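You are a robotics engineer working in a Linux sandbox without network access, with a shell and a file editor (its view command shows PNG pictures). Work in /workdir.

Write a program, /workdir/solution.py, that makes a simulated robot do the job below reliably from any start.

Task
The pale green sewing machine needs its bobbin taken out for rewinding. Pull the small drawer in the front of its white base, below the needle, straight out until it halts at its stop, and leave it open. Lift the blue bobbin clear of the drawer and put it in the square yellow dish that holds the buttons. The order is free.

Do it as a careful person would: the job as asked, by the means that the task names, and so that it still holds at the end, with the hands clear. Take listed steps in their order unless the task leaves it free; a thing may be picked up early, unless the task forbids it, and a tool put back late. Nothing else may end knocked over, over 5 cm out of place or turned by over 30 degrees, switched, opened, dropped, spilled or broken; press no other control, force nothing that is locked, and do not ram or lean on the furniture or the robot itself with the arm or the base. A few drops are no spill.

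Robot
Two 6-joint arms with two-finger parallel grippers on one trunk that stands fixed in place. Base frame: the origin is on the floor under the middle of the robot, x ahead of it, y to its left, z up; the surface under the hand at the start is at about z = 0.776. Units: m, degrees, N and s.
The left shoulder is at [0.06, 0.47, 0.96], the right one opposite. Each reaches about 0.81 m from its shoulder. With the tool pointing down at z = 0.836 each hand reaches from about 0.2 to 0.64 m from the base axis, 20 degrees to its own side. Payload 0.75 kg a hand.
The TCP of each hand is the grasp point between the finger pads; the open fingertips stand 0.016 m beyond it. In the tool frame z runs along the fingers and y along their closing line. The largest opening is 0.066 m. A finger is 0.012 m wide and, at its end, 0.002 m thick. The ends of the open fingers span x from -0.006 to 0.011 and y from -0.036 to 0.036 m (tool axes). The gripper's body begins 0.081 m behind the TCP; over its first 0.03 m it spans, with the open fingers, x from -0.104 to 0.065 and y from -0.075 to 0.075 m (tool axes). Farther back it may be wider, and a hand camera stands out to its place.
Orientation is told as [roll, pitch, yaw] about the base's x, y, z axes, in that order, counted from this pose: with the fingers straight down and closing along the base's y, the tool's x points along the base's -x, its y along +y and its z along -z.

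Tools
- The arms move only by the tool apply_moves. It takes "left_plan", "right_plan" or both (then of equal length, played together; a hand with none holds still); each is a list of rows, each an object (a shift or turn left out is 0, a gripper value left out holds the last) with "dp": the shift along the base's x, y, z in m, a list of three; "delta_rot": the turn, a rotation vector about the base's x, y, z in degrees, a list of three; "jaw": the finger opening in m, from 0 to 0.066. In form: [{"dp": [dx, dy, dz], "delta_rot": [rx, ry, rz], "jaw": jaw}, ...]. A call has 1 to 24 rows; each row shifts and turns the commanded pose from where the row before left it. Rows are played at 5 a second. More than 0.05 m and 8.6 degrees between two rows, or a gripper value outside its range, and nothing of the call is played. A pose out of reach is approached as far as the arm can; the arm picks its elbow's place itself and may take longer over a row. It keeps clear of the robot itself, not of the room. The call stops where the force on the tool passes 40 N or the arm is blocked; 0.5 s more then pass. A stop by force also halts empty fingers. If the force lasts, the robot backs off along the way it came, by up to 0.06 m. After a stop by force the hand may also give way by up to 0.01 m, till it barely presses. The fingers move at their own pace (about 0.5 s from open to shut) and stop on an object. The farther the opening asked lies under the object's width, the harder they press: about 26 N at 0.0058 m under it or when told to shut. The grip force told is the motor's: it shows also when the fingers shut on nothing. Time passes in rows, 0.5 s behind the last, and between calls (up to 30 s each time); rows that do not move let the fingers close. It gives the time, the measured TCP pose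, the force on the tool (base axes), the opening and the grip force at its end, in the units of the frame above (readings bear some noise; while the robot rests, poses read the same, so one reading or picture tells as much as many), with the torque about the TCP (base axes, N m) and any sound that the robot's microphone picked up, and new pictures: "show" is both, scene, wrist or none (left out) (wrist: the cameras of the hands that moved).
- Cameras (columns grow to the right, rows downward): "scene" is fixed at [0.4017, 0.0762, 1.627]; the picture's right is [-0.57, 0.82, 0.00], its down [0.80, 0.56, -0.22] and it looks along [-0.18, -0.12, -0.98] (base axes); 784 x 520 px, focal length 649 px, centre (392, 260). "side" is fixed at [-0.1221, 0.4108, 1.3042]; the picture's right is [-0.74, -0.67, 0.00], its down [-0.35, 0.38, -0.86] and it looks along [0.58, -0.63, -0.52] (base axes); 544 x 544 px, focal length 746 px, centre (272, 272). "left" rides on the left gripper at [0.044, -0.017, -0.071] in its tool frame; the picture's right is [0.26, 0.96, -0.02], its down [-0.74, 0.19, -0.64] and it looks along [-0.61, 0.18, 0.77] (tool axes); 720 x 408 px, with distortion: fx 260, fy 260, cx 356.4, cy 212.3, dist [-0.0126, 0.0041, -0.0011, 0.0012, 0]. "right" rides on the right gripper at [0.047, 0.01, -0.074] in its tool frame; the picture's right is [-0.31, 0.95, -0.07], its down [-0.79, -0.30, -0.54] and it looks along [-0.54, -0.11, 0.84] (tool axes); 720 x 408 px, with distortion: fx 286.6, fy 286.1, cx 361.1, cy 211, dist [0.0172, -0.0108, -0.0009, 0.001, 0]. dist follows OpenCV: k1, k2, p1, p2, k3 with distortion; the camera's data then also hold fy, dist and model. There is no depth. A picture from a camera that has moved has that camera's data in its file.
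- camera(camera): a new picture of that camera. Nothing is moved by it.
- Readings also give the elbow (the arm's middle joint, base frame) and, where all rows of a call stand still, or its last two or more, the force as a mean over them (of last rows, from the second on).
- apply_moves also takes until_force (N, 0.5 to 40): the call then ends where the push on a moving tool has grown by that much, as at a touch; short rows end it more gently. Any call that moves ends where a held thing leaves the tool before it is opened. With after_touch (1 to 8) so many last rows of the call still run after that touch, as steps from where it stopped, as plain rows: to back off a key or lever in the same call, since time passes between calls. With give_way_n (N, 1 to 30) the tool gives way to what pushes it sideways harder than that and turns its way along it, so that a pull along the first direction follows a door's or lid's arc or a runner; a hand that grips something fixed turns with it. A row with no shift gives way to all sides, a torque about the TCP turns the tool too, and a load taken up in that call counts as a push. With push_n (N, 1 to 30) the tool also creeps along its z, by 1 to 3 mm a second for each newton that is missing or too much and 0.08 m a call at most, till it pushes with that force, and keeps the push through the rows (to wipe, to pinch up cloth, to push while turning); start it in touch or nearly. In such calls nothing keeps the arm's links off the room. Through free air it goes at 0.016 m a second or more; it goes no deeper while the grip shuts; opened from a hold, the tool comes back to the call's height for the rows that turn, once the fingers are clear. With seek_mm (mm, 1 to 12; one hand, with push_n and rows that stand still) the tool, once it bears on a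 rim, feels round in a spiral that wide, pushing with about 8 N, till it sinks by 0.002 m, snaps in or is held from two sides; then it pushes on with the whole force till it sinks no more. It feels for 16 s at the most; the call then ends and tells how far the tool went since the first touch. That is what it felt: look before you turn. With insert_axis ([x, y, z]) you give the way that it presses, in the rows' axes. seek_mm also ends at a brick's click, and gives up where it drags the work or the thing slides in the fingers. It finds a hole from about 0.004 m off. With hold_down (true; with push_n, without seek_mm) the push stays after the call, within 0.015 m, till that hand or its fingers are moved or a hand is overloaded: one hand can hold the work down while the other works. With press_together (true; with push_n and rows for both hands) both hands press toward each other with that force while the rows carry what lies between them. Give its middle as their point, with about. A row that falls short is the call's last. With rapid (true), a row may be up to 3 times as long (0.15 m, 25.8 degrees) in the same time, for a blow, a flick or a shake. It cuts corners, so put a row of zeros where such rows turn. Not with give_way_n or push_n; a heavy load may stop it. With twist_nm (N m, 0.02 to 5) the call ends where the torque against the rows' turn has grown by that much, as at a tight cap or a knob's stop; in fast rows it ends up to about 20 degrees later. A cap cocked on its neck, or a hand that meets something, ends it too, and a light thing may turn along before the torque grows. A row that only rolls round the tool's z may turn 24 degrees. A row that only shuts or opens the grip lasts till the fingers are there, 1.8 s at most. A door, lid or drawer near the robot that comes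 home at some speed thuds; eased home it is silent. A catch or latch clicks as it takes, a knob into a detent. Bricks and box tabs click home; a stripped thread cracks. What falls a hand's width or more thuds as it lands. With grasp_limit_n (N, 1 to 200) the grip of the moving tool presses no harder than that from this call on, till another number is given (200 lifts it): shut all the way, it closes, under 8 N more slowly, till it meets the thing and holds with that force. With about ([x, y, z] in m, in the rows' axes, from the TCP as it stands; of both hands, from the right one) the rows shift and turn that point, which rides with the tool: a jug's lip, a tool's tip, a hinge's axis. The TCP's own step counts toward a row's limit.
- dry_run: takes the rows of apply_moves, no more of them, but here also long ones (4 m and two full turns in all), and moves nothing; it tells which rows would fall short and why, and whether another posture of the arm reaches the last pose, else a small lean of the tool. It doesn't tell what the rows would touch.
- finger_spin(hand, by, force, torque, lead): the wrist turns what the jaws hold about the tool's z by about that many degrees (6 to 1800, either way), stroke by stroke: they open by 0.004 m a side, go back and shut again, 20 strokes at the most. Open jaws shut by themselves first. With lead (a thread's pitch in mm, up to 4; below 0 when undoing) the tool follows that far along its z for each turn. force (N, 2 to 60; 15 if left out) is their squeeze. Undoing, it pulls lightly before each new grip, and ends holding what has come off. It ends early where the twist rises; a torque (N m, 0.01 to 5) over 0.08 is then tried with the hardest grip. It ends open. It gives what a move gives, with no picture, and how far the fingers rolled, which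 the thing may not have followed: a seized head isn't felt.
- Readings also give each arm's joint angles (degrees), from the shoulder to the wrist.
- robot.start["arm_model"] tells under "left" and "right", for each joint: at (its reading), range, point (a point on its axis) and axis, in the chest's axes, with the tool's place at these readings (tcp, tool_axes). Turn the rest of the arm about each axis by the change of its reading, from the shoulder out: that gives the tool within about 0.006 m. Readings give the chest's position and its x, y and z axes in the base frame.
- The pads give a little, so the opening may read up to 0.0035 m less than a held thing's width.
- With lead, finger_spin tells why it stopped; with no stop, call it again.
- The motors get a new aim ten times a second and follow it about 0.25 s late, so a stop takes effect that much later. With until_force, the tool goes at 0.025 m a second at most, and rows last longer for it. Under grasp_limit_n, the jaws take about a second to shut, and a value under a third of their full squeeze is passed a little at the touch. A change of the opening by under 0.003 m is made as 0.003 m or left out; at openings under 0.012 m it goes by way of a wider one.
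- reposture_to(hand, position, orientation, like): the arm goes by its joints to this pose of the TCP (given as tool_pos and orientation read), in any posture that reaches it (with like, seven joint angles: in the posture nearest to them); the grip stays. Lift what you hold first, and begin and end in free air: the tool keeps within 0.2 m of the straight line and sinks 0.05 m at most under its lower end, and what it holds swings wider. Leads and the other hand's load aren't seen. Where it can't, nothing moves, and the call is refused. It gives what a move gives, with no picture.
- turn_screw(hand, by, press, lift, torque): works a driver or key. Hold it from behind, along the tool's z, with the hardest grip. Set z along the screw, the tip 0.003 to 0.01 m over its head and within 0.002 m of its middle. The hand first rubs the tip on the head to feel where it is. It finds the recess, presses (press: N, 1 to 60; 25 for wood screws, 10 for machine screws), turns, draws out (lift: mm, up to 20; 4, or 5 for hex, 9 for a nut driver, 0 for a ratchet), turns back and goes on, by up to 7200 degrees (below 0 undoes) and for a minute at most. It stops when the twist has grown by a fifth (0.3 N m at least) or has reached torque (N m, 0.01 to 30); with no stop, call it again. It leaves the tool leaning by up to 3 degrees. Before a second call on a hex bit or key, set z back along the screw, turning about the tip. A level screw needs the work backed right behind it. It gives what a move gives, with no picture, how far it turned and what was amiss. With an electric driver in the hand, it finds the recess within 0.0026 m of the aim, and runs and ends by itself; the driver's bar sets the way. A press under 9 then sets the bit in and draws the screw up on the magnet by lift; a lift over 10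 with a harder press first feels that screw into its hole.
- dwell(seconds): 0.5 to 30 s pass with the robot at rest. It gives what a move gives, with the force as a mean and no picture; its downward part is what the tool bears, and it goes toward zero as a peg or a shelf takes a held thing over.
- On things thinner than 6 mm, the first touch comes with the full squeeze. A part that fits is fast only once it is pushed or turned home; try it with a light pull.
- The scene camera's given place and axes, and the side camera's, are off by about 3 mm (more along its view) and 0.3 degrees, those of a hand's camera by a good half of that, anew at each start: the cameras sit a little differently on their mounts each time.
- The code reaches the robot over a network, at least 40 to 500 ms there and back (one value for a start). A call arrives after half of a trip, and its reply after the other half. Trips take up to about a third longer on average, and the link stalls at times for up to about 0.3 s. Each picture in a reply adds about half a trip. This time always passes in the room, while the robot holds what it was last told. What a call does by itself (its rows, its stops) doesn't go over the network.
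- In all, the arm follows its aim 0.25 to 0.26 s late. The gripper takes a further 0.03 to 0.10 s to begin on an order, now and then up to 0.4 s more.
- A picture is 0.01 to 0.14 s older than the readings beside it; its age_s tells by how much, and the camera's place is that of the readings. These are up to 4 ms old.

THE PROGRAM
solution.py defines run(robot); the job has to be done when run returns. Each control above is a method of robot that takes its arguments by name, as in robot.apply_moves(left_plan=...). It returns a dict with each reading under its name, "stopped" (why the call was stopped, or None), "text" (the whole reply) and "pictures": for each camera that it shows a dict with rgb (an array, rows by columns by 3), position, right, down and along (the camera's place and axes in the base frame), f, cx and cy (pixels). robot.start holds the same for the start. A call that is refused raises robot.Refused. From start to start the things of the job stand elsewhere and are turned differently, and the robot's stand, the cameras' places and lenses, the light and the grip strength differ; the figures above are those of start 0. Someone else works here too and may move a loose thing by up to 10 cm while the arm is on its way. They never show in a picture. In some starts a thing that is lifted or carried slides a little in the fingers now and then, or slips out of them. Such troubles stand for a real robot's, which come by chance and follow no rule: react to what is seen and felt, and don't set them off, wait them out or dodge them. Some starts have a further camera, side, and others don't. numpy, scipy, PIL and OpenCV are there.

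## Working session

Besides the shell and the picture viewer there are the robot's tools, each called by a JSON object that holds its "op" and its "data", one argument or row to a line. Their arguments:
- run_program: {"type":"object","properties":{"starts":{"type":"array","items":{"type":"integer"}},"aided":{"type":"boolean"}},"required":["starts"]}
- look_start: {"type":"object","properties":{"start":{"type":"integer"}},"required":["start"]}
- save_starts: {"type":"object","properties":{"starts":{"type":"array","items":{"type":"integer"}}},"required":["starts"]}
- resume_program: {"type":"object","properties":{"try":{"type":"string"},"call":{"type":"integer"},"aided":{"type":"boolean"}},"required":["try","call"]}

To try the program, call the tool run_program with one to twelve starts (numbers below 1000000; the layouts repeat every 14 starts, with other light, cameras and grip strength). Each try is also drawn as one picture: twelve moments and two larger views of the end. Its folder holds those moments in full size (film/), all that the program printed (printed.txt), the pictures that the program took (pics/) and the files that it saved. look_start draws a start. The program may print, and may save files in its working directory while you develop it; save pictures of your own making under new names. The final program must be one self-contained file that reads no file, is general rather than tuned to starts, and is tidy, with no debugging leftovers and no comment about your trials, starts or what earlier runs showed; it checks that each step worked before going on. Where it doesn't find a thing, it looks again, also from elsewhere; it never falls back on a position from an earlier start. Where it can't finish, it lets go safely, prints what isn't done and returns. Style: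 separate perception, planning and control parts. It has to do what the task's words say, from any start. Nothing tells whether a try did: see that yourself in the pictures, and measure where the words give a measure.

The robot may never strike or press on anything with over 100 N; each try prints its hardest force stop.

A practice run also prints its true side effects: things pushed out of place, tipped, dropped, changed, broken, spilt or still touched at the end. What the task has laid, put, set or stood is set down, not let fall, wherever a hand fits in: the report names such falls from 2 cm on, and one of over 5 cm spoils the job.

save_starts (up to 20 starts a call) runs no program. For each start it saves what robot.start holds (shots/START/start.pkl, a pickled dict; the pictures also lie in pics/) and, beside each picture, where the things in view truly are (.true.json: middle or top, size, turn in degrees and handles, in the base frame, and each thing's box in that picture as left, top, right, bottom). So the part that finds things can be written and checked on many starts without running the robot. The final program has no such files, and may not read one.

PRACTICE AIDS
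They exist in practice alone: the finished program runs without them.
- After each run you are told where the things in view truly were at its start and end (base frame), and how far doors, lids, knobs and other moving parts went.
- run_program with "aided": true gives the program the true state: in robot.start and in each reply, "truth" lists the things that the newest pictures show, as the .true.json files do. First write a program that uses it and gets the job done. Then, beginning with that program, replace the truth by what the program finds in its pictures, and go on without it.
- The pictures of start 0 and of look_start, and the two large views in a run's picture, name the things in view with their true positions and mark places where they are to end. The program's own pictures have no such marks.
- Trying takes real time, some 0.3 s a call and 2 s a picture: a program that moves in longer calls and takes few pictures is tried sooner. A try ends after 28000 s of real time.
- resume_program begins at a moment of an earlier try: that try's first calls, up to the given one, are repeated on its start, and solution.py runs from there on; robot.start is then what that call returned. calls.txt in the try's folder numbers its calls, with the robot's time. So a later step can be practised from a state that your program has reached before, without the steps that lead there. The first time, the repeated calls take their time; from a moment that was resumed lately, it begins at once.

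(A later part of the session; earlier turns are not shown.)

```bash
cd /workdir
cat > dev/fr2.py <<'E'
import sys,pickle,numpy as np
np.set_printoptions(suppress=True,precision=2,linewidth=220,formatter={'float':lambda v:'%6.2f'%v})
L,MOV,S=pickle.load(open(sys.argv[1]+'/data.pkl','rb'))
for m in MOV[1:34]:
    d=np.degrees
    print('F' if m['free'] else ' ','s' if m['step']<.01 else ' ',' '.join('%6.1f'%v for v in d(m['goal']-m['q0'])),'lag',d(m['cmd']-m['q']),'err',d(m['q']-m['goal'])[:5])
E
python3 dev/fr2.py runs/006_start0
```

```text
F      9.8    7.7    8.9  -31.2  -28.7   24.3 lag [  0.29   1.09  -0.32  -0.23   0.27   0.55] err [ -0.09  -0.19   0.72  -0.02  -0.56]
F      0.1    6.1    4.5   -4.6   -8.7    8.0 lag [ -0.26   1.14  -0.57   0.43  -0.06  -0.51] err [  0.23  -0.13   0.54  -0.68   0.11]
F     -6.2    7.7   -5.5    1.8   -4.3   -5.8 lag [ -0.17   1.16  -1.75   0.54   0.53  -0.41] err [ -0.07  -0.07   1.35  -0.29  -0.55]
F s   -1.4    3.6   -3.0   -0.8   -2.1    0.1 lag [ -0.27   1.09  -1.67   0.42   0.43  -0.35] err [  0.07   0.05   0.67  -0.26  -0.12]
F     -0.1   -0.0   -0.7    0.3    0.1   -0.2 lag [ -0.27  -0.45  -1.66   0.62   0.47  -0.47] err [  0.03   0.08   0.26  -0.20  -0.17]
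F     -0.0    0.1   -0.6    0.1    0.5    0.0 lag [ -0.22   1.17  -1.77   0.47   0.91  -0.42] err [ -0.05  -0.07   0.21   0.07  -0.50]
  s    2.0   -1.8    3.4   -1.4   -0.4    3.5 lag [  0.22  -0.78  -0.60   0.23   0.55  -0.33] err [  0.03  -0.12   0.24   0.09  -0.17]
  s    2.1   -1.5    2.9   -1.3   -0.0    3.2 lag [  0.17  -0.72  -0.81   0.50   0.74  -0.64] err [  0.08  -0.18   0.45  -0.19  -0.28]
  s    1.2   -0.7    1.3   -0.5    0.2    1.5 lag [  0.11  -0.62  -1.05   0.91   1.21  -1.16] err [  0.14  -0.29   0.69  -0.60  -0.51]
F      2.3   -7.0   -0.0    5.5    7.4   -5.8 lag [  0.22  -1.12  -1.45   0.42   0.95  -0.08] err [  0.03   0.22  -0.24   0.12  -0.25]
F     -1.0   -2.7   -2.2    9.2    4.8   -8.6 lag [ -0.40  -1.15  -1.27   0.52   0.78  -0.35] err [  0.16   0.12  -0.27  -0.05   0.07]
F     -5.6    5.6   -6.3    1.1   -1.4   -6.0 lag [ -0.25   1.08  -1.52   0.53   0.57  -0.29] err [ -0.09   0.02   0.14  -0.03  -0.19]
F     -1.7    1.8   -3.4    1.3    0.5   -3.0 lag [ -0.19   1.00  -1.52   0.30   1.01  -0.37] err [ -0.09   0.09   0.06   0.22  -0.20]
F s    0.1    3.3    1.5   -2.1   -4.3    2.7 lag [  0.02   1.19  -1.13   0.10   0.63  -0.17] err [  0.20  -0.16   0.78   0.22  -0.13]
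F     -0.3   -3.4   -2.1    1.4    4.3   -2.7 lag [ -0.28  -1.60  -1.18   0.18   0.66  -0.34] err [  0.05   0.49  -0.32   0.20   0.27]
F      7.2   -8.0   10.1   -2.1    0.5    8.6 lag [  0.10  -1.33  -0.15  -0.25   0.41   0.40] err [  0.13  -0.07  -0.67   0.43   0.36]
F     -7.1    4.1   -9.8   20.9   11.8   25.9 lag [ -0.72   0.73  -0.64   1.23  -0.31  -0.73] err [  0.46   0.40  -0.66  -0.98   0.87]
F     -5.1    6.5   -8.2    1.4    0.8   -5.8 lag [ -0.61   0.95  -1.35   1.04   0.30  -0.82] err [  0.07  -0.07   0.45  -0.20  -0.27]
F     -1.6    2.8   -5.3    1.1    2.1   -2.7 lag [ -0.69   0.78  -1.03   1.07   0.13  -1.19] err [  0.11   0.15  -0.14  -0.11   0.06]
F s   -0.1    2.6    2.3   -0.0   -5.0   -0.2 lag [ -0.53   1.01  -0.88   0.81   0.33  -0.77] err [ -0.12  -0.18   0.47  -0.25   0.24]
F      0.1   -2.5   -2.8    0.6    4.7   -0.0 lag [ -0.13  -1.87  -1.11   0.93   0.45  -0.69] err [  0.29   0.51   0.03   0.09  -0.30]
F      5.8   -9.8   13.2   -0.7   -3.3    6.7 lag [ -0.12  -1.72  -0.09   0.71  -0.10  -0.38] err [  0.28   0.05  -0.60  -0.79   0.53]
F     -0.9    0.3   -0.1    2.7    0.9   43.4 lag [ -0.78   0.14   0.17   1.38  -1.27  -0.94] err [  0.13   0.79  -1.10  -0.41   1.60]
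F     -4.7    6.2   -8.1    0.7    0.4   -5.3 lag [ -0.83   0.25  -0.13   1.49  -1.07  -1.38] err [  0.10   0.68  -0.96  -0.28   0.79]
F     -1.6    1.6   -3.0    0.4    0.6   -2.2 lag [ -0.68   0.03  -0.00   1.50  -0.85  -1.45] err [ -0.11   0.48  -0.50  -0.13   0.10]
F s    0.1    2.2    2.7    0.1   -5.0   -0.1 lag [ -0.34   0.54   0.04   1.48  -0.85  -1.27] err [  0.32  -0.32  -0.36  -0.02   0.96]
F     -0.3   -2.4   -1.9    0.1    3.9   -0.1 lag [ -0.74  -1.95  -0.61   1.47  -0.71  -1.16] err [  0.01   0.25   0.42  -0.02  -0.10]
F      6.1   -9.7   13.1   -0.4   -3.8    6.5 lag [ -0.25  -2.26   1.07   1.39  -1.94  -0.87] err [  0.24   0.40  -1.16  -1.00   1.47]
F     -0.3  -10.9   22.3    0.4  -33.7 -133.7 lag [  0.17  -1.00  -0.21  -2.19  -0.43   2.04] err [ -0.89  -1.10   0.70   3.65  -0.63]
F     -4.4    7.7   -8.1    0.4    1.4   -4.9 lag [ -0.02   1.23  -1.24  -1.67   0.15   1.19] err [ -0.70  -0.81   0.79   3.13  -0.90]
F     -1.3    2.6   -3.9   -2.4    2.0   -0.5 lag [  0.17   0.94  -0.96  -2.06  -0.25   1.76] err [ -0.47  -0.04   0.03   3.06   0.04]
F s    0.5    3.7    1.5   -2.7   -5.3    1.5 lag [  0.64   1.27  -0.61  -3.13  -0.27   2.89] err [ -0.79  -0.34   0.68   3.53  -0.41]
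F      0.7   -3.2   -2.4   -3.6    5.8    3.8 lag [  0.66  -1.37  -0.74  -2.03  -0.16   2.09] err [ -0.34  -0.13  -0.21   1.83  -0.08]
```

```bash
cd /workdir; ls; ls dev dev/src; wc -l dev/src/*; cat dev/build.sh
```

```text
dev
pics
runs
shots
solution.py
start0
dev:
a.png
b.png
ba.py
build.sh
col.py
crop.py
ed.py
fing.py
fr.py
fr2.py
job_data.py
kin.py
mont.py
ov.py
sol.py
src
t_loc.py
tr.py
v1.py
zoom.py

dev/src:
00_head.py
10_view.py
20_machine.py
50_kin.py
70_arm.py
  173 dev/src/00_head.py
  209 dev/src/10_view.py
  167 dev/src/20_machine.py
  126 dev/src/50_kin.py
   74 dev/src/70_arm.py
  749 total
#!/bin/bash
# build.sh [extra files...]: concatenates the parts (and dev-only extras) into solution.py
cd /workdir; cat dev/src/*.py > dev/sol.py; cat dev/sol.py "$@" > solution.py
```

```bash
cd /workdir/dev; cat src/00_head.py src/10_view.py
```

```text
"""Opens the sewing machine's bobbin drawer and puts the blue bobbin into the button dish.

Parts: geometry and shapes, perception, planning, control, and the job itself.
Lengths are in metres and angles in radians. Unless named otherwise, places are in the
machine frame: its origin lies on the table under the middle of the drawer's opening,
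x runs into the machine, y to the left and z up.
"""
import itertools
from dataclasses import dataclass, field

import cv2
import numpy as np
from scipy.spatial.transform import Rotation

MM = 1e-3
DEG = np.pi / 180
UP = np.array([0.0, 0.0, 1.0])
POINTING_DOWN = np.diag([-1.0, 1.0, -1.0])


class Trouble(Exception):
    """A step did not work out."""


class Stopped(Trouble):
    """The robot broke off a move."""


# --------------------------------------------------------------------------------------
# Geometry and shapes
# --------------------------------------------------------------------------------------

def mm(*values):
    return np.array(values, float) * MM


def unit(v):
    return v / np.maximum(np.linalg.norm(v, axis=-1, keepdims=True), 1e-12)


def turn(vector):
    """Rotation matrix of a rotation vector."""
    return cv2.Rodrigues(np.asarray(vector, float))[0]


def turn_vector(matrix):
    return Rotation.from_matrix(matrix).as_rotvec()


def pose(position, rotation=None):
    result = np.eye(4)
    result[:3, 3] = position
    if rotation is not None:
        result[:3, :3] = rotation
    return result


def inverse(frame):
    return pose(-frame[:3, :3].T @ frame[:3, 3], frame[:3, :3].T)


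def apply(frame, points):
    return np.asarray(points) @ frame[:3, :3].T + frame[:3, 3]


def shifted(frame, offset):
    return pose(frame[:3, 3] + offset, frame[:3, :3])


def nudged(frame, step):
    """The frame shifted by step[:3] and turned about its own origin by step[3:6]."""
    return pose(frame[:3, 3] + step[:3], turn(step[3:6]) @ frame[:3, :3])


def difference(to, start):
    """The step that nudges start into to."""
    return np.r_[to[:3, 3] - start[:3, 3], turn_vector(to[:3, :3] @ start[:3, :3].T)]


def grid(*axes):
    return np.stack(np.meshgrid(*axes, indexing="ij"), -1).reshape(-1, len(axes))


def circle(count):
    angles = np.arange(count) * 2 * np.pi / count
    return np.c_[np.cos(angles), np.sin(angles), np.zeros(count)]


def box_distance(points, box):
    """Signed distance of points from a box given by its low and high corner."""
    beyond = np.maximum(box[0] - points, points - box[1])
    return np.linalg.norm(np.maximum(beyond, 0), axis=-1) + np.minimum(beyond.max(-1), 0)


def hidden(eye, points, boxes):
    """Whether one of the boxes stands between the eye and each point."""
    ray = eye - points
    ray = np.where(np.abs(ray) < 1e-9, 1e-9, ray)
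    blocked = np.zeros(points.shape[:-1], bool)
    for low, high in boxes:
        a, b = (low - points) / ray, (high - points) / ray
        enter, leave = np.minimum(a, b).max(-1), np.maximum(a, b).min(-1)
        blocked |= (enter < leave) & (leave > 0) & (enter < 1)
    return blocked


TABLE_HEIGHT = 0.776
BASE = mm((0, -334.5, 0), (190, 85.3, 59.5))
COLUMN = mm((40, -332, 59), (162, -220, 245))
BEAM = mm((58, -332, 165), (142, 40, 258))
HEAD = mm((58, -35, 130), (138, 40, 258))
FITTINGS = [
    mm((38, -90, 175), (60, -60, 205)),       # tension knob
    mm((76, -12, 59), (122, 14, 132)),        # needle and presser foot
    mm((98, 12, 118), (124, 82, 132)),        # presser lever
    mm((20, -312, 80), (42, -228, 118)),      # start button and power switch
    mm((58, -362, 168), (144, -330, 252)),    # hand wheel
    mm((68, -290, 255), (142, 20, 305)),      # winder, spool ring and thread guide
]
MACHINE = [BASE, COLUMN, BEAM, HEAD]
BASE_ROUNDING = 2.0 * MM
NEEDLE_PLATE = mm((54.6, -39.7, 59.6), (132.4, 39.7, 59.6))
MOUTH = mm((0, -31, 10), (0, 31, 46.5))

DRAWER_TRAVEL = 55 * MM
PLATE = mm((-4.6, -28.7, 10.4), (-1.7, 28.7, 44.5))
PLATE_ROUNDING = 0.8 * MM
HANDLE = mm((-27.5, -22.5, 21.5), (-4.6, 22.5, 26.5))
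TRAY = mm((-1.7, -25.7, 13), (62, 25.7, 24.6))
TRAY_INSIDE = mm((1.5, -23.7, 15.2), (60, 23.7, 24.6))

BOBBIN_RADIUS = 9.6 * MM
BOBBIN_HEIGHT = 11.6 * MM
BUTTON_RADIUS = 10 * MM
BUTTON_TOP = 7.5 * MM
DISH_SIDE = 113 * MM
DISH_HEIGHT = 20 * MM
DISH_FLOOR = 3.5 * MM

JAW_OPEN = 66 * MM
TIP = mm(3.7, 0, 15.6)


def drawn(box, extension):
    """A part of the drawer when that is pulled out by extension."""
    return box - [extension, 0, 0]


def finger_points(side, jaw, back, across, outward):
    """Points of one wedge-shaped finger in the tool frame.

    back is the distance from its end; across (0 to 1) runs over its width toward the
    camera, and outward (0 to 1) from its gripping face to its back.
    """
    back, across, outward = np.broadcast_arrays(back, across, outward)
    far, near = -1.14 * MM - 0.353 * back, 8.59 * MM + 0.205 * back
    inner, outer = -0.11 * MM + 0.096 * back, 2.15 * MM + 0.427 * back
    return np.stack([far + across * (near - far),
                     side * (jaw / 2 + inner + outward * (outer - inner)), TIP[2] - back], -1)


def finger_knuckle(side, jaw):
    """Points on the round bulge at a finger's root, in the tool frame."""
    ring = circle(12)[:, [0, 2, 1]] * 10 * MM + mm(21, 0, -43)
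    return np.vstack([ring + [0, side * (jaw / 2 + y), 0] for y in mm(4, 30)])


HAND_BLOCKS = [
    mm((-26, -66, -84), (28, 66, -50)),       # finger carriages
    mm((-36, -75, -111), (36, 75, -78)),      # rail
    mm((-114, -27, -150), (-20, 27, -81)),    # bracket on the far side
    mm((-38, -38, -225), (38, 38, -105)),     # wrist
]


# --------------------------------------------------------------------------------------
# Perception: pictures and edge fitting
# --------------------------------------------------------------------------------------

def log_ratio(rgb, a, b):
    return np.log((rgb[..., a] + 10) / (rgb[..., b] + 10))


def lightness(rgb):
    return np.log(rgb.mean(-1) + 10)


def darkness(rgb):
    return -0.5 * np.log(np.minimum(rgb.max(-1), 130) + 25)


def warmth(rgb):
    return log_ratio(rgb, 0, 2)


def paleness(rgb):
    return 0.5 * lightness(rgb) - np.maximum(warmth(rgb), 0)


def greenness(rgb):
    return 2.5 * np.maximum(log_ratio(rgb, 1, 0), -0.25) + 0.15 * lightness(rgb)


def yellowness(rgb):
    return (np.minimum(rgb[..., 1], rgb[..., 0]) * 2 - rgb[..., 0] - rgb[..., 2]) / 120


def ramp(value, low, high):
    return np.clip((value - low) / (high - low), 0, 1)


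def robot_coloured(rgb):
    return (rgb.max(-1) < 80) & (np.abs(warmth(rgb)) < 0.3)


def camera_pose(picture):
    """The camera's given pose in the robot's base frame."""
    axes = np.array([picture["right"], picture["down"], picture["along"]], float).T
    return pose(picture["position"], Rotation.from_matrix(axes).as_matrix())


class View:
    """An undistorted picture with the pose of its camera."""

    def __init__(self, picture, frame):
        self.frame = frame
        self.focal = np.array([picture["f"], picture.get("fy") or picture["f"]], float)
        self.centre = np.array([picture["cx"], picture["cy"]], float) - 0.5
        rgb = np.asarray(picture["rgb"], np.float32)
        self.free = np.ones(rgb.shape[:2], np.float32)
        if picture.get("dist") is not None:
            matrix = np.diag([*self.focal, 1.0])
            matrix[:2, 2] = self.centre
            dist = np.asarray(picture["dist"], float)
            rgb, self.free = (cv2.undistort(image, matrix, dist) for image in (rgb, self.free))
        self.rgb = cv2.GaussianBlur(rgb, (0, 0), 0.7)

    @property
    def eye(self):
        return self.frame[:3, 3]

    def project(self, points, frame=None):
        frame = self.frame if frame is None else frame
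        local = (points - frame[:3, 3]) @ frame[:3, :3]
        return self.centre + self.focal * local[..., :2] / np.maximum(local[..., 2:], 1e-4)

    def on_level(self, pixels, height):
        """Where the pixels' rays meet a level plane."""
        flat = (np.asarray(pixels, float) - self.centre) / self.focal
        ray = np.concatenate([flat, np.ones_like(flat[..., :1])], -1) @ self.frame[:3, :3].T
        return self.eye + ray * (height - self.eye[2]) / np.minimum(ray[..., 2:], -1e-3)

    @staticmethod
    def lookup(image, pixels):
        """The image's values at these pixels, zero outside it."""
        flat = np.clip(pixels.reshape(-1, 2), -9, 9000).astype(np.float32)
        padded = np.zeros((len(flat) // 1024 + 1, 1024, 2), np.float32)
        padded.reshape(-1, 2)[:len(flat)] = flat
        values = cv2.remap(image, padded, None, cv2.INTER_LINEAR)
        values = values.reshape(-1, *image.shape[2:])[:len(flat)]
        return values.reshape(pixels.shape[:-1] + image.shape[2:])

    def shows(self, pixels):
        return self.lookup(self.free, pixels) > 0.99

    def colours(self, points):
        """The colours at these points, and whether the picture shows them."""
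        pixels = self.project(points)
        return self.lookup(self.rgb, pixels), self.shows(pixels)

    def mask_out(self, points, frame=None):
        """Leaves the convex shape spanned by the points out of all further work."""
        pixels = np.clip(self.project(points, frame), -3000, 3000)
        hull = cv2.convexHull(pixels.round().astype(np.int32))
        cv2.fillConvexPoly(self.free, hull, 0)
        cv2.polylines(self.free, [hull], True, 0, 5)


@dataclass
class Edge:
    """Points on an outline; channel falls across it in the direction of outward."""
    points: np.ndarray
    along: np.ndarray
    outward: np.ndarray
    channel: object
    part: str = ""


class Outline:
    """Edges gathered into arrays, to be matched with a view."""

    def __init__(self, edges):
        def gather(name):
            return np.vstack([np.broadcast_to(getattr(e, name), e.points.shape) for e in edges])
        self.points, self.along, self.outward = map(gather, ("points", "along", "outward"))
        counts = [len(e.points) for e in edges]
        self.channels = list(dict.fromkeys(e.channel for e in edges))
        self.channel = np.repeat([self.channels.index(e.channel) for e in edges], counts)
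        self.part = np.repeat([e.part for e in edges], counts)

    def normals(self, view, frame=None):
        """Unit vectors in the picture that cross the edges outward."""
        pixels = view.project(self.points, frame)
        along = unit(view.project(self.points + 1e-4 * self.along, frame) - pixels)
        normals = along[:, ::-1] * [-1, 1]
        outward = view.project(self.points + 1e-4 * self.outward, frame) - pixels
        return normals * np.sign((normals * outward).sum(1, keepdims=True))

    def values(self, colours):
        """Each edge point's own channel, for colours indexed by edge point first."""
        result = np.zeros(colours.shape[:-1], np.float32)
        for index, channel in enumerate(self.channels):
            result[self.channel == index] = channel(colours[self.channel == index])
        return result

    def match(self, view, pixels, normals, reach):
        """Seeks each edge point within reach pixels; gives places, which found, which shown."""
        offsets = np.arange(-reach - 4, reach + 4.01, 0.5)
        line = pixels[:, None] + offsets[:, None] * normals[:, None]
        along = (normals[:, ::-1] * [-1, 1])[:, None]
        profile = np.mean([view.lookup(view.rgb, line + k * along) for k in (-1.5, 0, 1.5)], 0)
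        shown = view.shows(line)
        usable = shown[:, 2:-14] & shown[:, 14:-2] & shown[:, 8:-8]
        value = self.values(profile)
        fall = (value[:, 5:-11] - value[:, 11:-5]) * usable
        nearness = 1 - 0.5 * (offsets[8:-8] / reach) ** 2
        peak = np.pad((fall[:, 1:-1] >= fall[:, :-2]) & (fall[:, 1:-1] >= fall[:, 2:]),
                      ((0, 0), (1, 1)))
        best = (np.minimum(fall, 0.3) * nearness * peak).argmax(1)
        rows = np.arange(len(pixels))
        found = (fall[rows, best] > 0.07) & peak[rows, best]
        local = profile[rows[:, None], best[:, None] + np.arange(2, 15)]
        contrast = local[:, 10] - local[:, 2]
        slope = np.einsum("nkc,nc->nk", local[:, 2:] - local[:, :-2], contrast)
        weight = np.maximum(slope - 0.5 * slope[:, 2:-2].max(1, keepdims=True), 0) + 1e-9
        fine = (weight * np.arange(-5, 6)).sum(1) / weight.sum(1) * 0.5
        places = pixels + (offsets[8:-8][best] + fine)[:, None] * normals
        return places, found, usable[:, usable.shape[1] // 2]

    def fit(self, view, pixels_of, start, spread, reaches, frame=None):
        """Fits the parameters of pixels_of, expected within spread of zero, to the view.

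        Gives the parameters, which points then lie on an edge, and which are shown.
        """
        normals = self.normals(view, frame)
        x = np.asarray(start, float) / spread
        for reach in reaches:
            pixels = pixels_of(x * spread)
            places, found, shown = self.match(view, pixels, normals, reach)
            slopes = np.stack([((pixels_of((x + 1e-3 * axis) * spread) - pixels) * normals).sum(1)
                               for axis in np.eye(len(x))], 1) * 1e3
            for _ in range(5):
                miss = ((places - pixels_of(x * spread)) * normals).sum(1)
                weight = found / (1 + (miss / (0.3 * reach)) ** 2) ** 2 * min(1, 3 / reach)
                x = x + np.linalg.solve(slopes.T @ (slopes * weight[:, None]) + np.eye(len(x)),
                                        slopes.T @ (weight * miss) - x)
        return x * spread, found & shown & (np.abs(miss) < 1.2), shown

    def support(self, view, pixels, normals, gap):
        """How well each of many placings (points by placings by 2) agrees with the view."""
        inner, outer = pixels - gap * normals[:, None], pixels + gap * normals[:, None]
        fall = self.values(view.lookup(view.rgb, inner)) - self.values(view.lookup(view.rgb, outer))
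        return np.where(view.shows(inner) & view.shows(outer), ramp(fall, 0.03, 0.25), 0.3)


def calibrate_mount(picture, mount, jaw):
    """Corrects a hand camera's pose in the tool frame by the outline of the open fingers."""
    edges = []
    back = np.arange(4, 38, 1.5) * MM
    for side in (-1, 1):
        middle = finger_points(side, jaw, 20 * MM, 0.6, 0.3)
        for points in (finger_points(side, jaw, back, 1, 1), finger_points(side, jaw, back, 0, 0),
                       finger_points(side, jaw, 0, np.linspace(0.2, 0.8, 10), 0)):
            along = unit(points[-1] - points[0])
            outward = points[0] - middle
            edges.append(Edge(points, along, unit(outward - along * (outward @ along)), darkness))
    outline, view = Outline(edges), View(picture, mount)
    spread = np.r_[mm(1.8, 1.8, 1.8), np.full(3, 0.17 * DEG)] * 2
    step, on_edge, shown = outline.fit(
        view, lambda x: view.project(outline.points, nudged(mount, x)), np.zeros(6), spread,
        (22, 14, 8, 4, 2.5, 2.5))
    return nudged(mount, step), on_edge.sum() / max(shown.sum(), 1)
```

```bash
cd /workdir/dev; cat src/20_machine.py src/50_kin.py src/70_arm.py
```

```text
# --------------------------------------------------------------------------------------
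# Perception: the machine and its drawer
# --------------------------------------------------------------------------------------

def line_edge(eye, a, b, outward, channel, part, rounding=0.0, pitch=0.014):
    """A straight edge sampled about evenly as seen from the eye; a rounded one by its axis."""
    along = unit(b - a)
    dense = np.linspace(a, b, 400)
    seen_length = np.cumsum(np.linalg.norm(np.diff(unit(dense - eye), axis=0), axis=1))
    count = max(int(seen_length[-1] / pitch), 1)
    points = dense[np.searchsorted(seen_length, (np.arange(count) + 0.5) / count * seen_length[-1])]
    across = unit(np.cross(along, a - eye))
    across = across * np.sign(across @ outward)
    return Edge(points + rounding * across, along, across, channel, part)


def box_silhouette(eye, box, rounding, channel, part, pitch):
    core = box + np.array([[rounding], [-rounding]])
    edges = []
    for axis, i, j in ((0, 1, 2), (1, 2, 0), (2, 0, 1)):
        for end_i, end_j in itertools.product((0, 1), repeat=2):
            a, outward = core[0].copy(), np.zeros(3)
            a[i], a[j] = core[end_i, i], core[end_j, j]
            outward[i], outward[j] = 2 * end_i - 1, 2 * end_j - 1
            facing = (eye - a) * outward > rounding
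            if facing[i] != facing[j]:
                b = a.copy()
                b[axis] = core[1, axis]
                edges.append(line_edge(eye, a, b, outward, channel, part, rounding, pitch))
    return edges


def unhidden(eye, edges, boxes, margin):
    boxes = [box + np.array([[-margin], [margin]]) for box in boxes]
    for edge in edges:
        edge.points = edge.points[~hidden(eye, edge.points, boxes)]
    return edges


def machine_outline(eye, extension, pitch=0.014):
    """The edges of the base and of the drawer's front plate that can be seen from the eye."""
    plate, handle, tray = (drawn(box, extension) for box in (PLATE, HANDLE, TRAY))
    margin = 0.012 * np.linalg.norm(eye)
    base = box_silhouette(eye, BASE, BASE_ROUNDING, paleness, "base", pitch * 1.5)
    lintel = line_edge(eye, MOUTH[1] * [1, -0.9, 1], MOUTH[1] * [1, 0.9, 1], -UP, lightness,
                       "base", pitch=pitch)
    edges = unhidden(eye, base, [COLUMN, BEAM, HEAD, *FITTINGS, plate, handle, tray], margin)
    if -eye[0] > 0.3 * eye[2]:
        edges += unhidden(eye, [lintel], [plate], 0.8 * margin)
    edges += unhidden(eye, box_silhouette(eye, plate, PLATE_ROUNDING, greenness, "plate", pitch),
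                      [handle, BASE + [[2 * margin], [0]], HEAD], margin)
    return Outline(edges)


class MachineSearch:
    """Scores placings of the pale machine on the wooden table in one view."""

    def __init__(self, view):
        def filled(box, *counts):
            return grid(*(np.linspace(low + 12 * MM, high - 12 * MM, count)
                          for low, high, count in zip(*box, counts)))
        self.view = view
        self.white = grid(mm(10, 28), np.arange(-320, 81, 26) * MM, mm(55))
        self.green = np.vstack([filled(COLUMN, 2, 2, 4), filled(BEAM, 2, 7, 2)])
        self.rest = np.vstack([filled(BASE, 3, 7, 2), grid(mm(-25), mm(-15, -5, 5, 15), mm(24))])
        self.table = np.vstack([grid(mm(-18, -50), np.arange(-350, 111, 20) * MM, [0]),
                                grid(np.arange(0, 191, 20) * MM, mm(-354, 104, 130), [0]),
                                grid(mm(215), np.arange(-350, 111, 40) * MM, [0])])
        coloured = np.maximum(ramp(warmth(view.rgb), 0.3, 0.42), ramp(warmth(view.rgb), -0.25, -0.4))
        pale = (1 - coloured) * ramp(view.rgb.mean(-1), 70, 120)
        green = np.clip(log_ratio(view.rgb, 1, 0), -0.2, 0.2)
        self.maps = cv2.GaussianBlur(
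            (np.dstack([pale, coloured, pale * green]) * view.free[..., None]).astype(np.float32),
            (0, 0), 2)

    def score(self, frames):
        def read(points):
            placed = points @ frames[:, :3, :3].transpose(0, 2, 1) + frames[:, None, :3, 3]
            return self.view.lookup(self.maps, self.view.project(placed)).sum(1).T
        eye = apply(inverse(frames[len(frames) // 2]), self.view.eye)
        white, green = read(self.white), read(self.green)
        body = white + green + read(self.rest)
        table = read(self.table[~hidden(eye, self.table, MACHINE)])
        tint = green[2] / (green[0] + 1) - white[2] / (white[0] + 1)
        return (body[0] - 3 * body[1] + table[1] - 2 * table[0]
                + 2 * ramp(tint, 0, 0.08) * np.minimum(white[0], green[0]))


def locate_machine(views):
    """The machine's frame from views whose poses are in the base frame, or None."""
    searches = [MachineSearch(view) for view in views]

    def frame_of(x):
        return pose(x[:3], turn(UP * x[3]))

    def best_near(centre, offsets):
        candidates = centre + offsets
        frames = np.tile(np.eye(4), (len(candidates), 1, 1))
        frames[:, :3, 3] = candidates[:, :3]
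        frames[:, :3, :3] = Rotation.from_rotvec(candidates[:, 3:] * UP).as_matrix()
        score = sum(search.score(frames) for search in searches)
        return score.max(), candidates[score.argmax()]

    def fit_edges(view, guess):
        outline = machine_outline(apply(inverse(frame_of(guess)), view.eye), 0.0, pitch=0.005)
        step, on_edge, _ = outline.fit(
            view, lambda x: view.project(apply(frame_of(guess + x), outline.points)), np.zeros(4),
            np.r_[mm(20, 20, 6), 4 * DEG], (24, 18, 13, 9, 6, 4, 3, 3),
            inverse(frame_of(guess)) @ view.frame)
        return guess + step, on_edge.sum()

    steps = mm(-50, -25, 0, 25, 50)
    coarse = grid(steps, steps, [0], np.arange(-32, 33, 8) * DEG)
    fine = grid(np.arange(-18, 19, 6) * MM, np.arange(-30, 31, 6) * MM, [0],
                np.arange(-6, 7, 2) * DEG)
    cells = grid(np.arange(0.3, 0.7, 0.125), np.arange(-0.625, 0.88, 0.125), [TABLE_HEIGHT], [0])
    rough = sorted((best_near(cell, coarse) for cell in cells), key=lambda r: -r[0])[:4]
    score, guess = max((best_near(x, fine) for _, x in rough), key=lambda r: r[0])
    fits, counts = zip(*(fit_edges(view, guess) for view in views))
    if score < 50 or max(counts) < 25:
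        return None
    return frame_of(np.average(fits, 0, np.square(counts)))


def register(view, extension, spread):
    """Fits a hand camera's pose and the drawer's extension to the machine in the view.

    spread holds how far the camera's place, its turn and the extension may be off.
    Corrects the view's pose and gives the extension, or None if the machine isn't seen.
    """
    spreads = np.repeat(spread, (3, 3, 1))
    expected = view.frame

    def fit(start, reaches):
        view.frame = nudged(expected, start)
        outline = machine_outline(view.eye, extension + start[6])
        slides = np.outer(outline.part == "plate", [-1, 0, 0])
        x, on_edge, shown = outline.fit(
            view, lambda x: view.project(outline.points + (x[6] - start[6]) * slides,
                                         nudged(expected, x)), start, spreads, reaches)
        shares = [on_edge[outline.part == part].sum() / max(shown[outline.part == part].sum(), 25)
                  for part in ("base", "plate")]
        return x, min(shares), on_edge.sum()

    outline = machine_outline(view.eye, extension)
    plate = outline.part == "plate"
    pixels, normals = view.project(outline.points), outline.normals(view)
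    radius = 2.2 * view.focal[0] * np.hypot(spread[1], spread[0] / np.linalg.norm(view.eye))
    shifts = grid(*[np.arange(-(radius // 4), radius // 4 + 1) * 4] * 2)
    support = outline.support(view, pixels[:, None] + shifts, normals, 4)
    score = support[plate].sum(0) * 2 + support[~plate].sum(0)
    fits = []
    while len(fits) < 3 and score.max() > 0:
        shift = shifts[score.argmax()]
        score[np.linalg.norm(shifts - shift, axis=1) < 14] = 0
        start = np.zeros(7)
        start[3:6] = expected[:3, :3] @ [shift[1], -shift[0], 0] / view.focal[0]
        fits.append(fit(fit(start, (16, 11, 7, 5))[0], (4, 2.5, 2.5)))
    step, share, _ = max(fits, key=lambda f: f[1] * f[2], default=(None, 0, 0))
    view.quality = share
    if share < 0.5:
        view.frame = expected
        return None
    view.frame = nudged(expected, step)
    return extension + step[6]


# --------------------------------------------------------------------------------------
# Planning
# --------------------------------------------------------------------------------------

class Kinematics:
    """One arm in the base frame: waist, shoulder, elbow and a wrist of three crossing axes."""

    JOINTS = [0, 1, 3, 4, 5, 6]

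    def __init__(self, start, hand):
        model = start["arm_model"][hand]
        chest = pose(start["chest position"], np.array(start["chest axes"], float).T)
        self.home = np.radians(model["at"])[self.JOINTS]
        self.limits = np.radians(model["range"])[self.JOINTS]
        self.pivots = apply(chest, np.array(model["point"])[self.JOINTS])
        self.axes = unit(np.array(model["axis"])[self.JOINTS] @ chest[:3, :3].T)
        axes = Rotation.from_matrix(np.array(model["tool_axes"]).T).as_matrix()
        self.tool = chest @ pose(model["tcp"], axes)
        self.shoulder, elbow, self.wrist = self.pivots[[1, 2, 4]]
        self.upper, self.lower = (np.linalg.norm(elbow - end) for end in (self.shoulder, self.wrist))
        self.wrist_in_tool = apply(inverse(self.tool), self.wrist)

    def links(self, joints):
        """How each link has moved from its home pose."""
        moves = [np.eye(4)]
        for axis, pivot, angle in zip(self.axes, self.pivots, joints - self.home):
            rotation = turn(axis * angle)
            moves.append(moves[-1] @ pose(pivot - rotation @ pivot, rotation))
        return moves[1:]

    def forward(self, joints):
        return self.links(joints)[-1] @ self.tool

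    def _triangle(self, wrist):
        """Heading, rise of the upper arm, angle inside the elbow, and share of the full reach."""
        arm = wrist - self.shoulder
        stretch = np.linalg.norm(arm, axis=-1) / (self.upper + self.lower)
        length = np.clip(stretch, 0.1, 0.9999) * (self.upper + self.lower)
        rise = np.arctan2(arm[..., 2], np.hypot(arm[..., 0], arm[..., 1])) + np.arccos(
            (self.upper ** 2 + length ** 2 - self.lower ** 2) / (2 * self.upper * length))
        bend = np.arccos((self.upper ** 2 + self.lower ** 2 - length ** 2)
                         / (2 * self.upper * self.lower))
        return np.stack([np.arctan2(arm[..., 1], arm[..., 0]), rise, bend], -1), stretch

    def solve(self, tools):
        """Joint angles for an array of tool poses, and the share of the full reach they take."""
        rotations = tools[:, :3, :3]
        angles, stretch = self._triangle(tools[:, :3, 3] + rotations @ self.wrist_in_tool)
        raising = np.cross(self.wrist - self.shoulder, UP)
        signs = np.sign([self.axes[0] @ UP, self.axes[1] @ raising, self.axes[2] @ raising])
        change = (angles - self._triangle(self.wrist)[0]) * signs
        waist, shoulder, elbow = (Rotation.from_rotvec(change[:, i:i + 1] * self.axes[i])
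                                  for i in range(3))
        roll, bend, spin = self.axes[3:]
        bent = turn(bend * self.home[4])
        basis = np.array([roll, bend, np.cross(roll, bend)])
        rest = (waist * shoulder * elbow).inv().as_matrix() @ rotations @ self.tool[:3, :3].T @ bent
        wrist = Rotation.from_matrix(basis @ rest @ basis.T).as_euler("XYX")
        wrist = wrist * [1, 1, np.sign(spin @ bent @ roll)] + self.home[3:] * [1, 0, 1]
        return np.c_[self.home[:3] + change, (wrist + np.pi) % (2 * np.pi) - np.pi], stretch

    def within_limits(self, joints, margin):
        return ((joints > self.limits[:, 0] + margin) & (joints < self.limits[:, 1] - margin)).all(-1)


def attitudes(headings, pitches, rolls):
    """Tool rotations for all combinations of the angles, given in degrees, and the angles.

    At zero the fingers point down and close along y. A positive pitch swings them about
    their closing line, away from the camera; a roll tips the closing line itself.
    """
    angles = grid(headings, pitches, rolls).astype(float)
    rotations = Rotation.from_euler("ZXY", angles[:, [0, 2, 1]] * [1, 1, -1], degrees=True)
    return rotations.as_matrix() @ POINTING_DOWN, angles


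def placed(rotations, tool_point, place):
    """Tool poses with these rotations that bring a point of the tool to a place."""
    tools = np.tile(np.eye(4), (len(rotations), 1, 1))
    tools[:, :3, :3] = rotations
    tools[:, :3, 3] = place - rotations @ tool_point
    return tools


def raised(tools, height):
    return pose(UP * height) @ tools


def finger_cloud(jaw):
    rim = np.array([(0, 0), (1, 0), (0, 0.5), (1, 0.5), (0, 1), (0.33, 1), (0.67, 1), (1, 1)])
    back = np.r_[np.arange(0, 15, 1.5), np.arange(15, 50, 2.5), 55, 62][:, None] * MM
    return np.vstack([points.reshape(-1, 3) for side in (-1, 1) for points in
                      (finger_points(side, jaw, back, *rim.T), finger_knuckle(side, jaw))])


def body_cloud(mount):
    blocks = HAND_BLOCKS + [mount[:3, 3] + mm((-8, -12, -22), (22, 12, 8))]
    clouds = [grid(*(np.linspace(low, high, int((high - low) / 0.026) + 2) for low, high in block.T))
              for block in blocks]
    return np.vstack([cloud[box_distance(cloud, block) > -1e-6]
                      for cloud, block in zip(clouds, blocks)])


def gap_to(boxes, tools, cloud):
    """For each tool pose, the least distance from the cloud of tool points to the boxes."""
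    points = cloud @ tools[:, :3, :3].transpose(0, 2, 1) + tools[:, None, :3, 3]
    points = points.astype(np.float32)
    gap = np.full(len(tools), 0.05)
    low, high = points.min(1), points.max(1)
    for box in boxes:
        near = np.maximum(box[0] - high, low - box[1]).max(1) < gap
        if near.any():
            gap[near] = np.minimum(gap[near], box_distance(points[near], np.float32(box)).min(1))
    return gap


def drawer_boxes(extension):
    """The drawer's plate, handle and four walls."""
    boxes = [PLATE, HANDLE]
    for axis, end in itertools.product((0, 1), repeat=2):
        wall = TRAY.copy()
        wall[1 - end, axis] = TRAY_INSIDE[end, axis]
        boxes.append(wall)
    return [drawn(box, extension) for box in boxes]


# --------------------------------------------------------------------------------------
# Control
# --------------------------------------------------------------------------------------

class Arm:
    """Drives one arm by its motor readings, making up for the friction in its joints."""

    ROW_TURN = 6 * DEG

    def __init__(self, robot, hand):
        self.robot, self.hand = robot, hand
        self.kinematics = Kinematics(robot.start, hand)
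        # How far each joint's command must lead it to turn it down (row 0) or up (row 1).
        self.lead = np.outer([-1, 1], [0.2, 0.9, 0.4, 0.25, 0.3, 0.2]) * DEG
        self.note(robot.start)
        self.command = self.tool

    def note(self, reply):
        angles = Rotation.from_euler("xyz", reply[self.hand + "_orientation"], degrees=True)
        self.tool = pose(reply[self.hand + "_tool_pos"], angles.as_matrix() @ POINTING_DOWN)
        self.joints = self.joints_for(self.tool)
        self.jaw = reply[self.hand + "_gripper_width"]
        self.squeeze = reply[self.hand + "_gripper_force"]
        self.elbow = np.array(reply[self.hand + "_elbow"])

    def joints_for(self, tool):
        return self.kinematics.solve(tool[None])[0][0]

    def send(self, commands, jaw=None, **options):
        """Plays commanded tool poses, one a row; gives the last reply."""
        for first in range(0, len(commands), 24):
            rows = []
            for command in commands[first:first + 24]:
                step = difference(command, self.command)
                rows.append({"dp": step[:3].tolist(), "delta_rot": np.degrees(step[3:]).tolist()})
                if jaw is not None:
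                    rows[-1]["jaw"] = float(np.clip(jaw, 0, JAW_OPEN))
                self.command = command
            reply = self.robot.apply_moves(**{self.hand + "_plan": rows}, **options)
            self.note(reply)
            if reply["stopped"]:
                self.command = self.tool
                raise Stopped(reply["stopped"])
        return reply

    def follow(self, path, jaw=None, free=True):
        """Goes along joint angles, one set a row. In free air it learns the joints' friction."""
        start = self.joints
        lead = self.joints_for(self.command) - start
        path = np.vstack([start, path])
        commands = []
        for row, joints in enumerate(path):
            ahead = path[min(row + 2, len(path) - 1)] - path[max(row - 1, 0)]
            wanted = np.where(ahead > 0, self.lead[1], self.lead[0])
            share = ramp(np.abs(ahead), 0.01 * DEG, 0.08 * DEG) * (0.8 if row == 0 else 1)
            lead = lead + share * (wanted - lead)
            commands.append(self.kinematics.forward(joints + lead))
        self.send(commands + commands[-1:], jaw)
        if free:
            lag = self.joints_for(self.command) - self.joints
            sliding = (np.abs(ahead) > 0.08 * DEG) & ((self.joints - start) * np.sign(ahead) > 0.2 * DEG)
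            stuck = (path[-1] - self.joints) * np.sign(ahead) > 0.08 * DEG
            for joint in np.flatnonzero(sliding | stuck):
                side = int(ahead[joint] > 0)
                self.lead[side, joint] += 0.6 * np.clip(lag[joint] - self.lead[side, joint], -DEG, DEG)

    def slacken(self):
        """Stops pushing: brings each joint's command to the middle of its friction."""
        self.send([self.kinematics.forward(self.joints + self.lead.mean(0))])

    def set_jaw(self, jaw, **options):
        self.send([self.command] * 3, jaw, **options)
```

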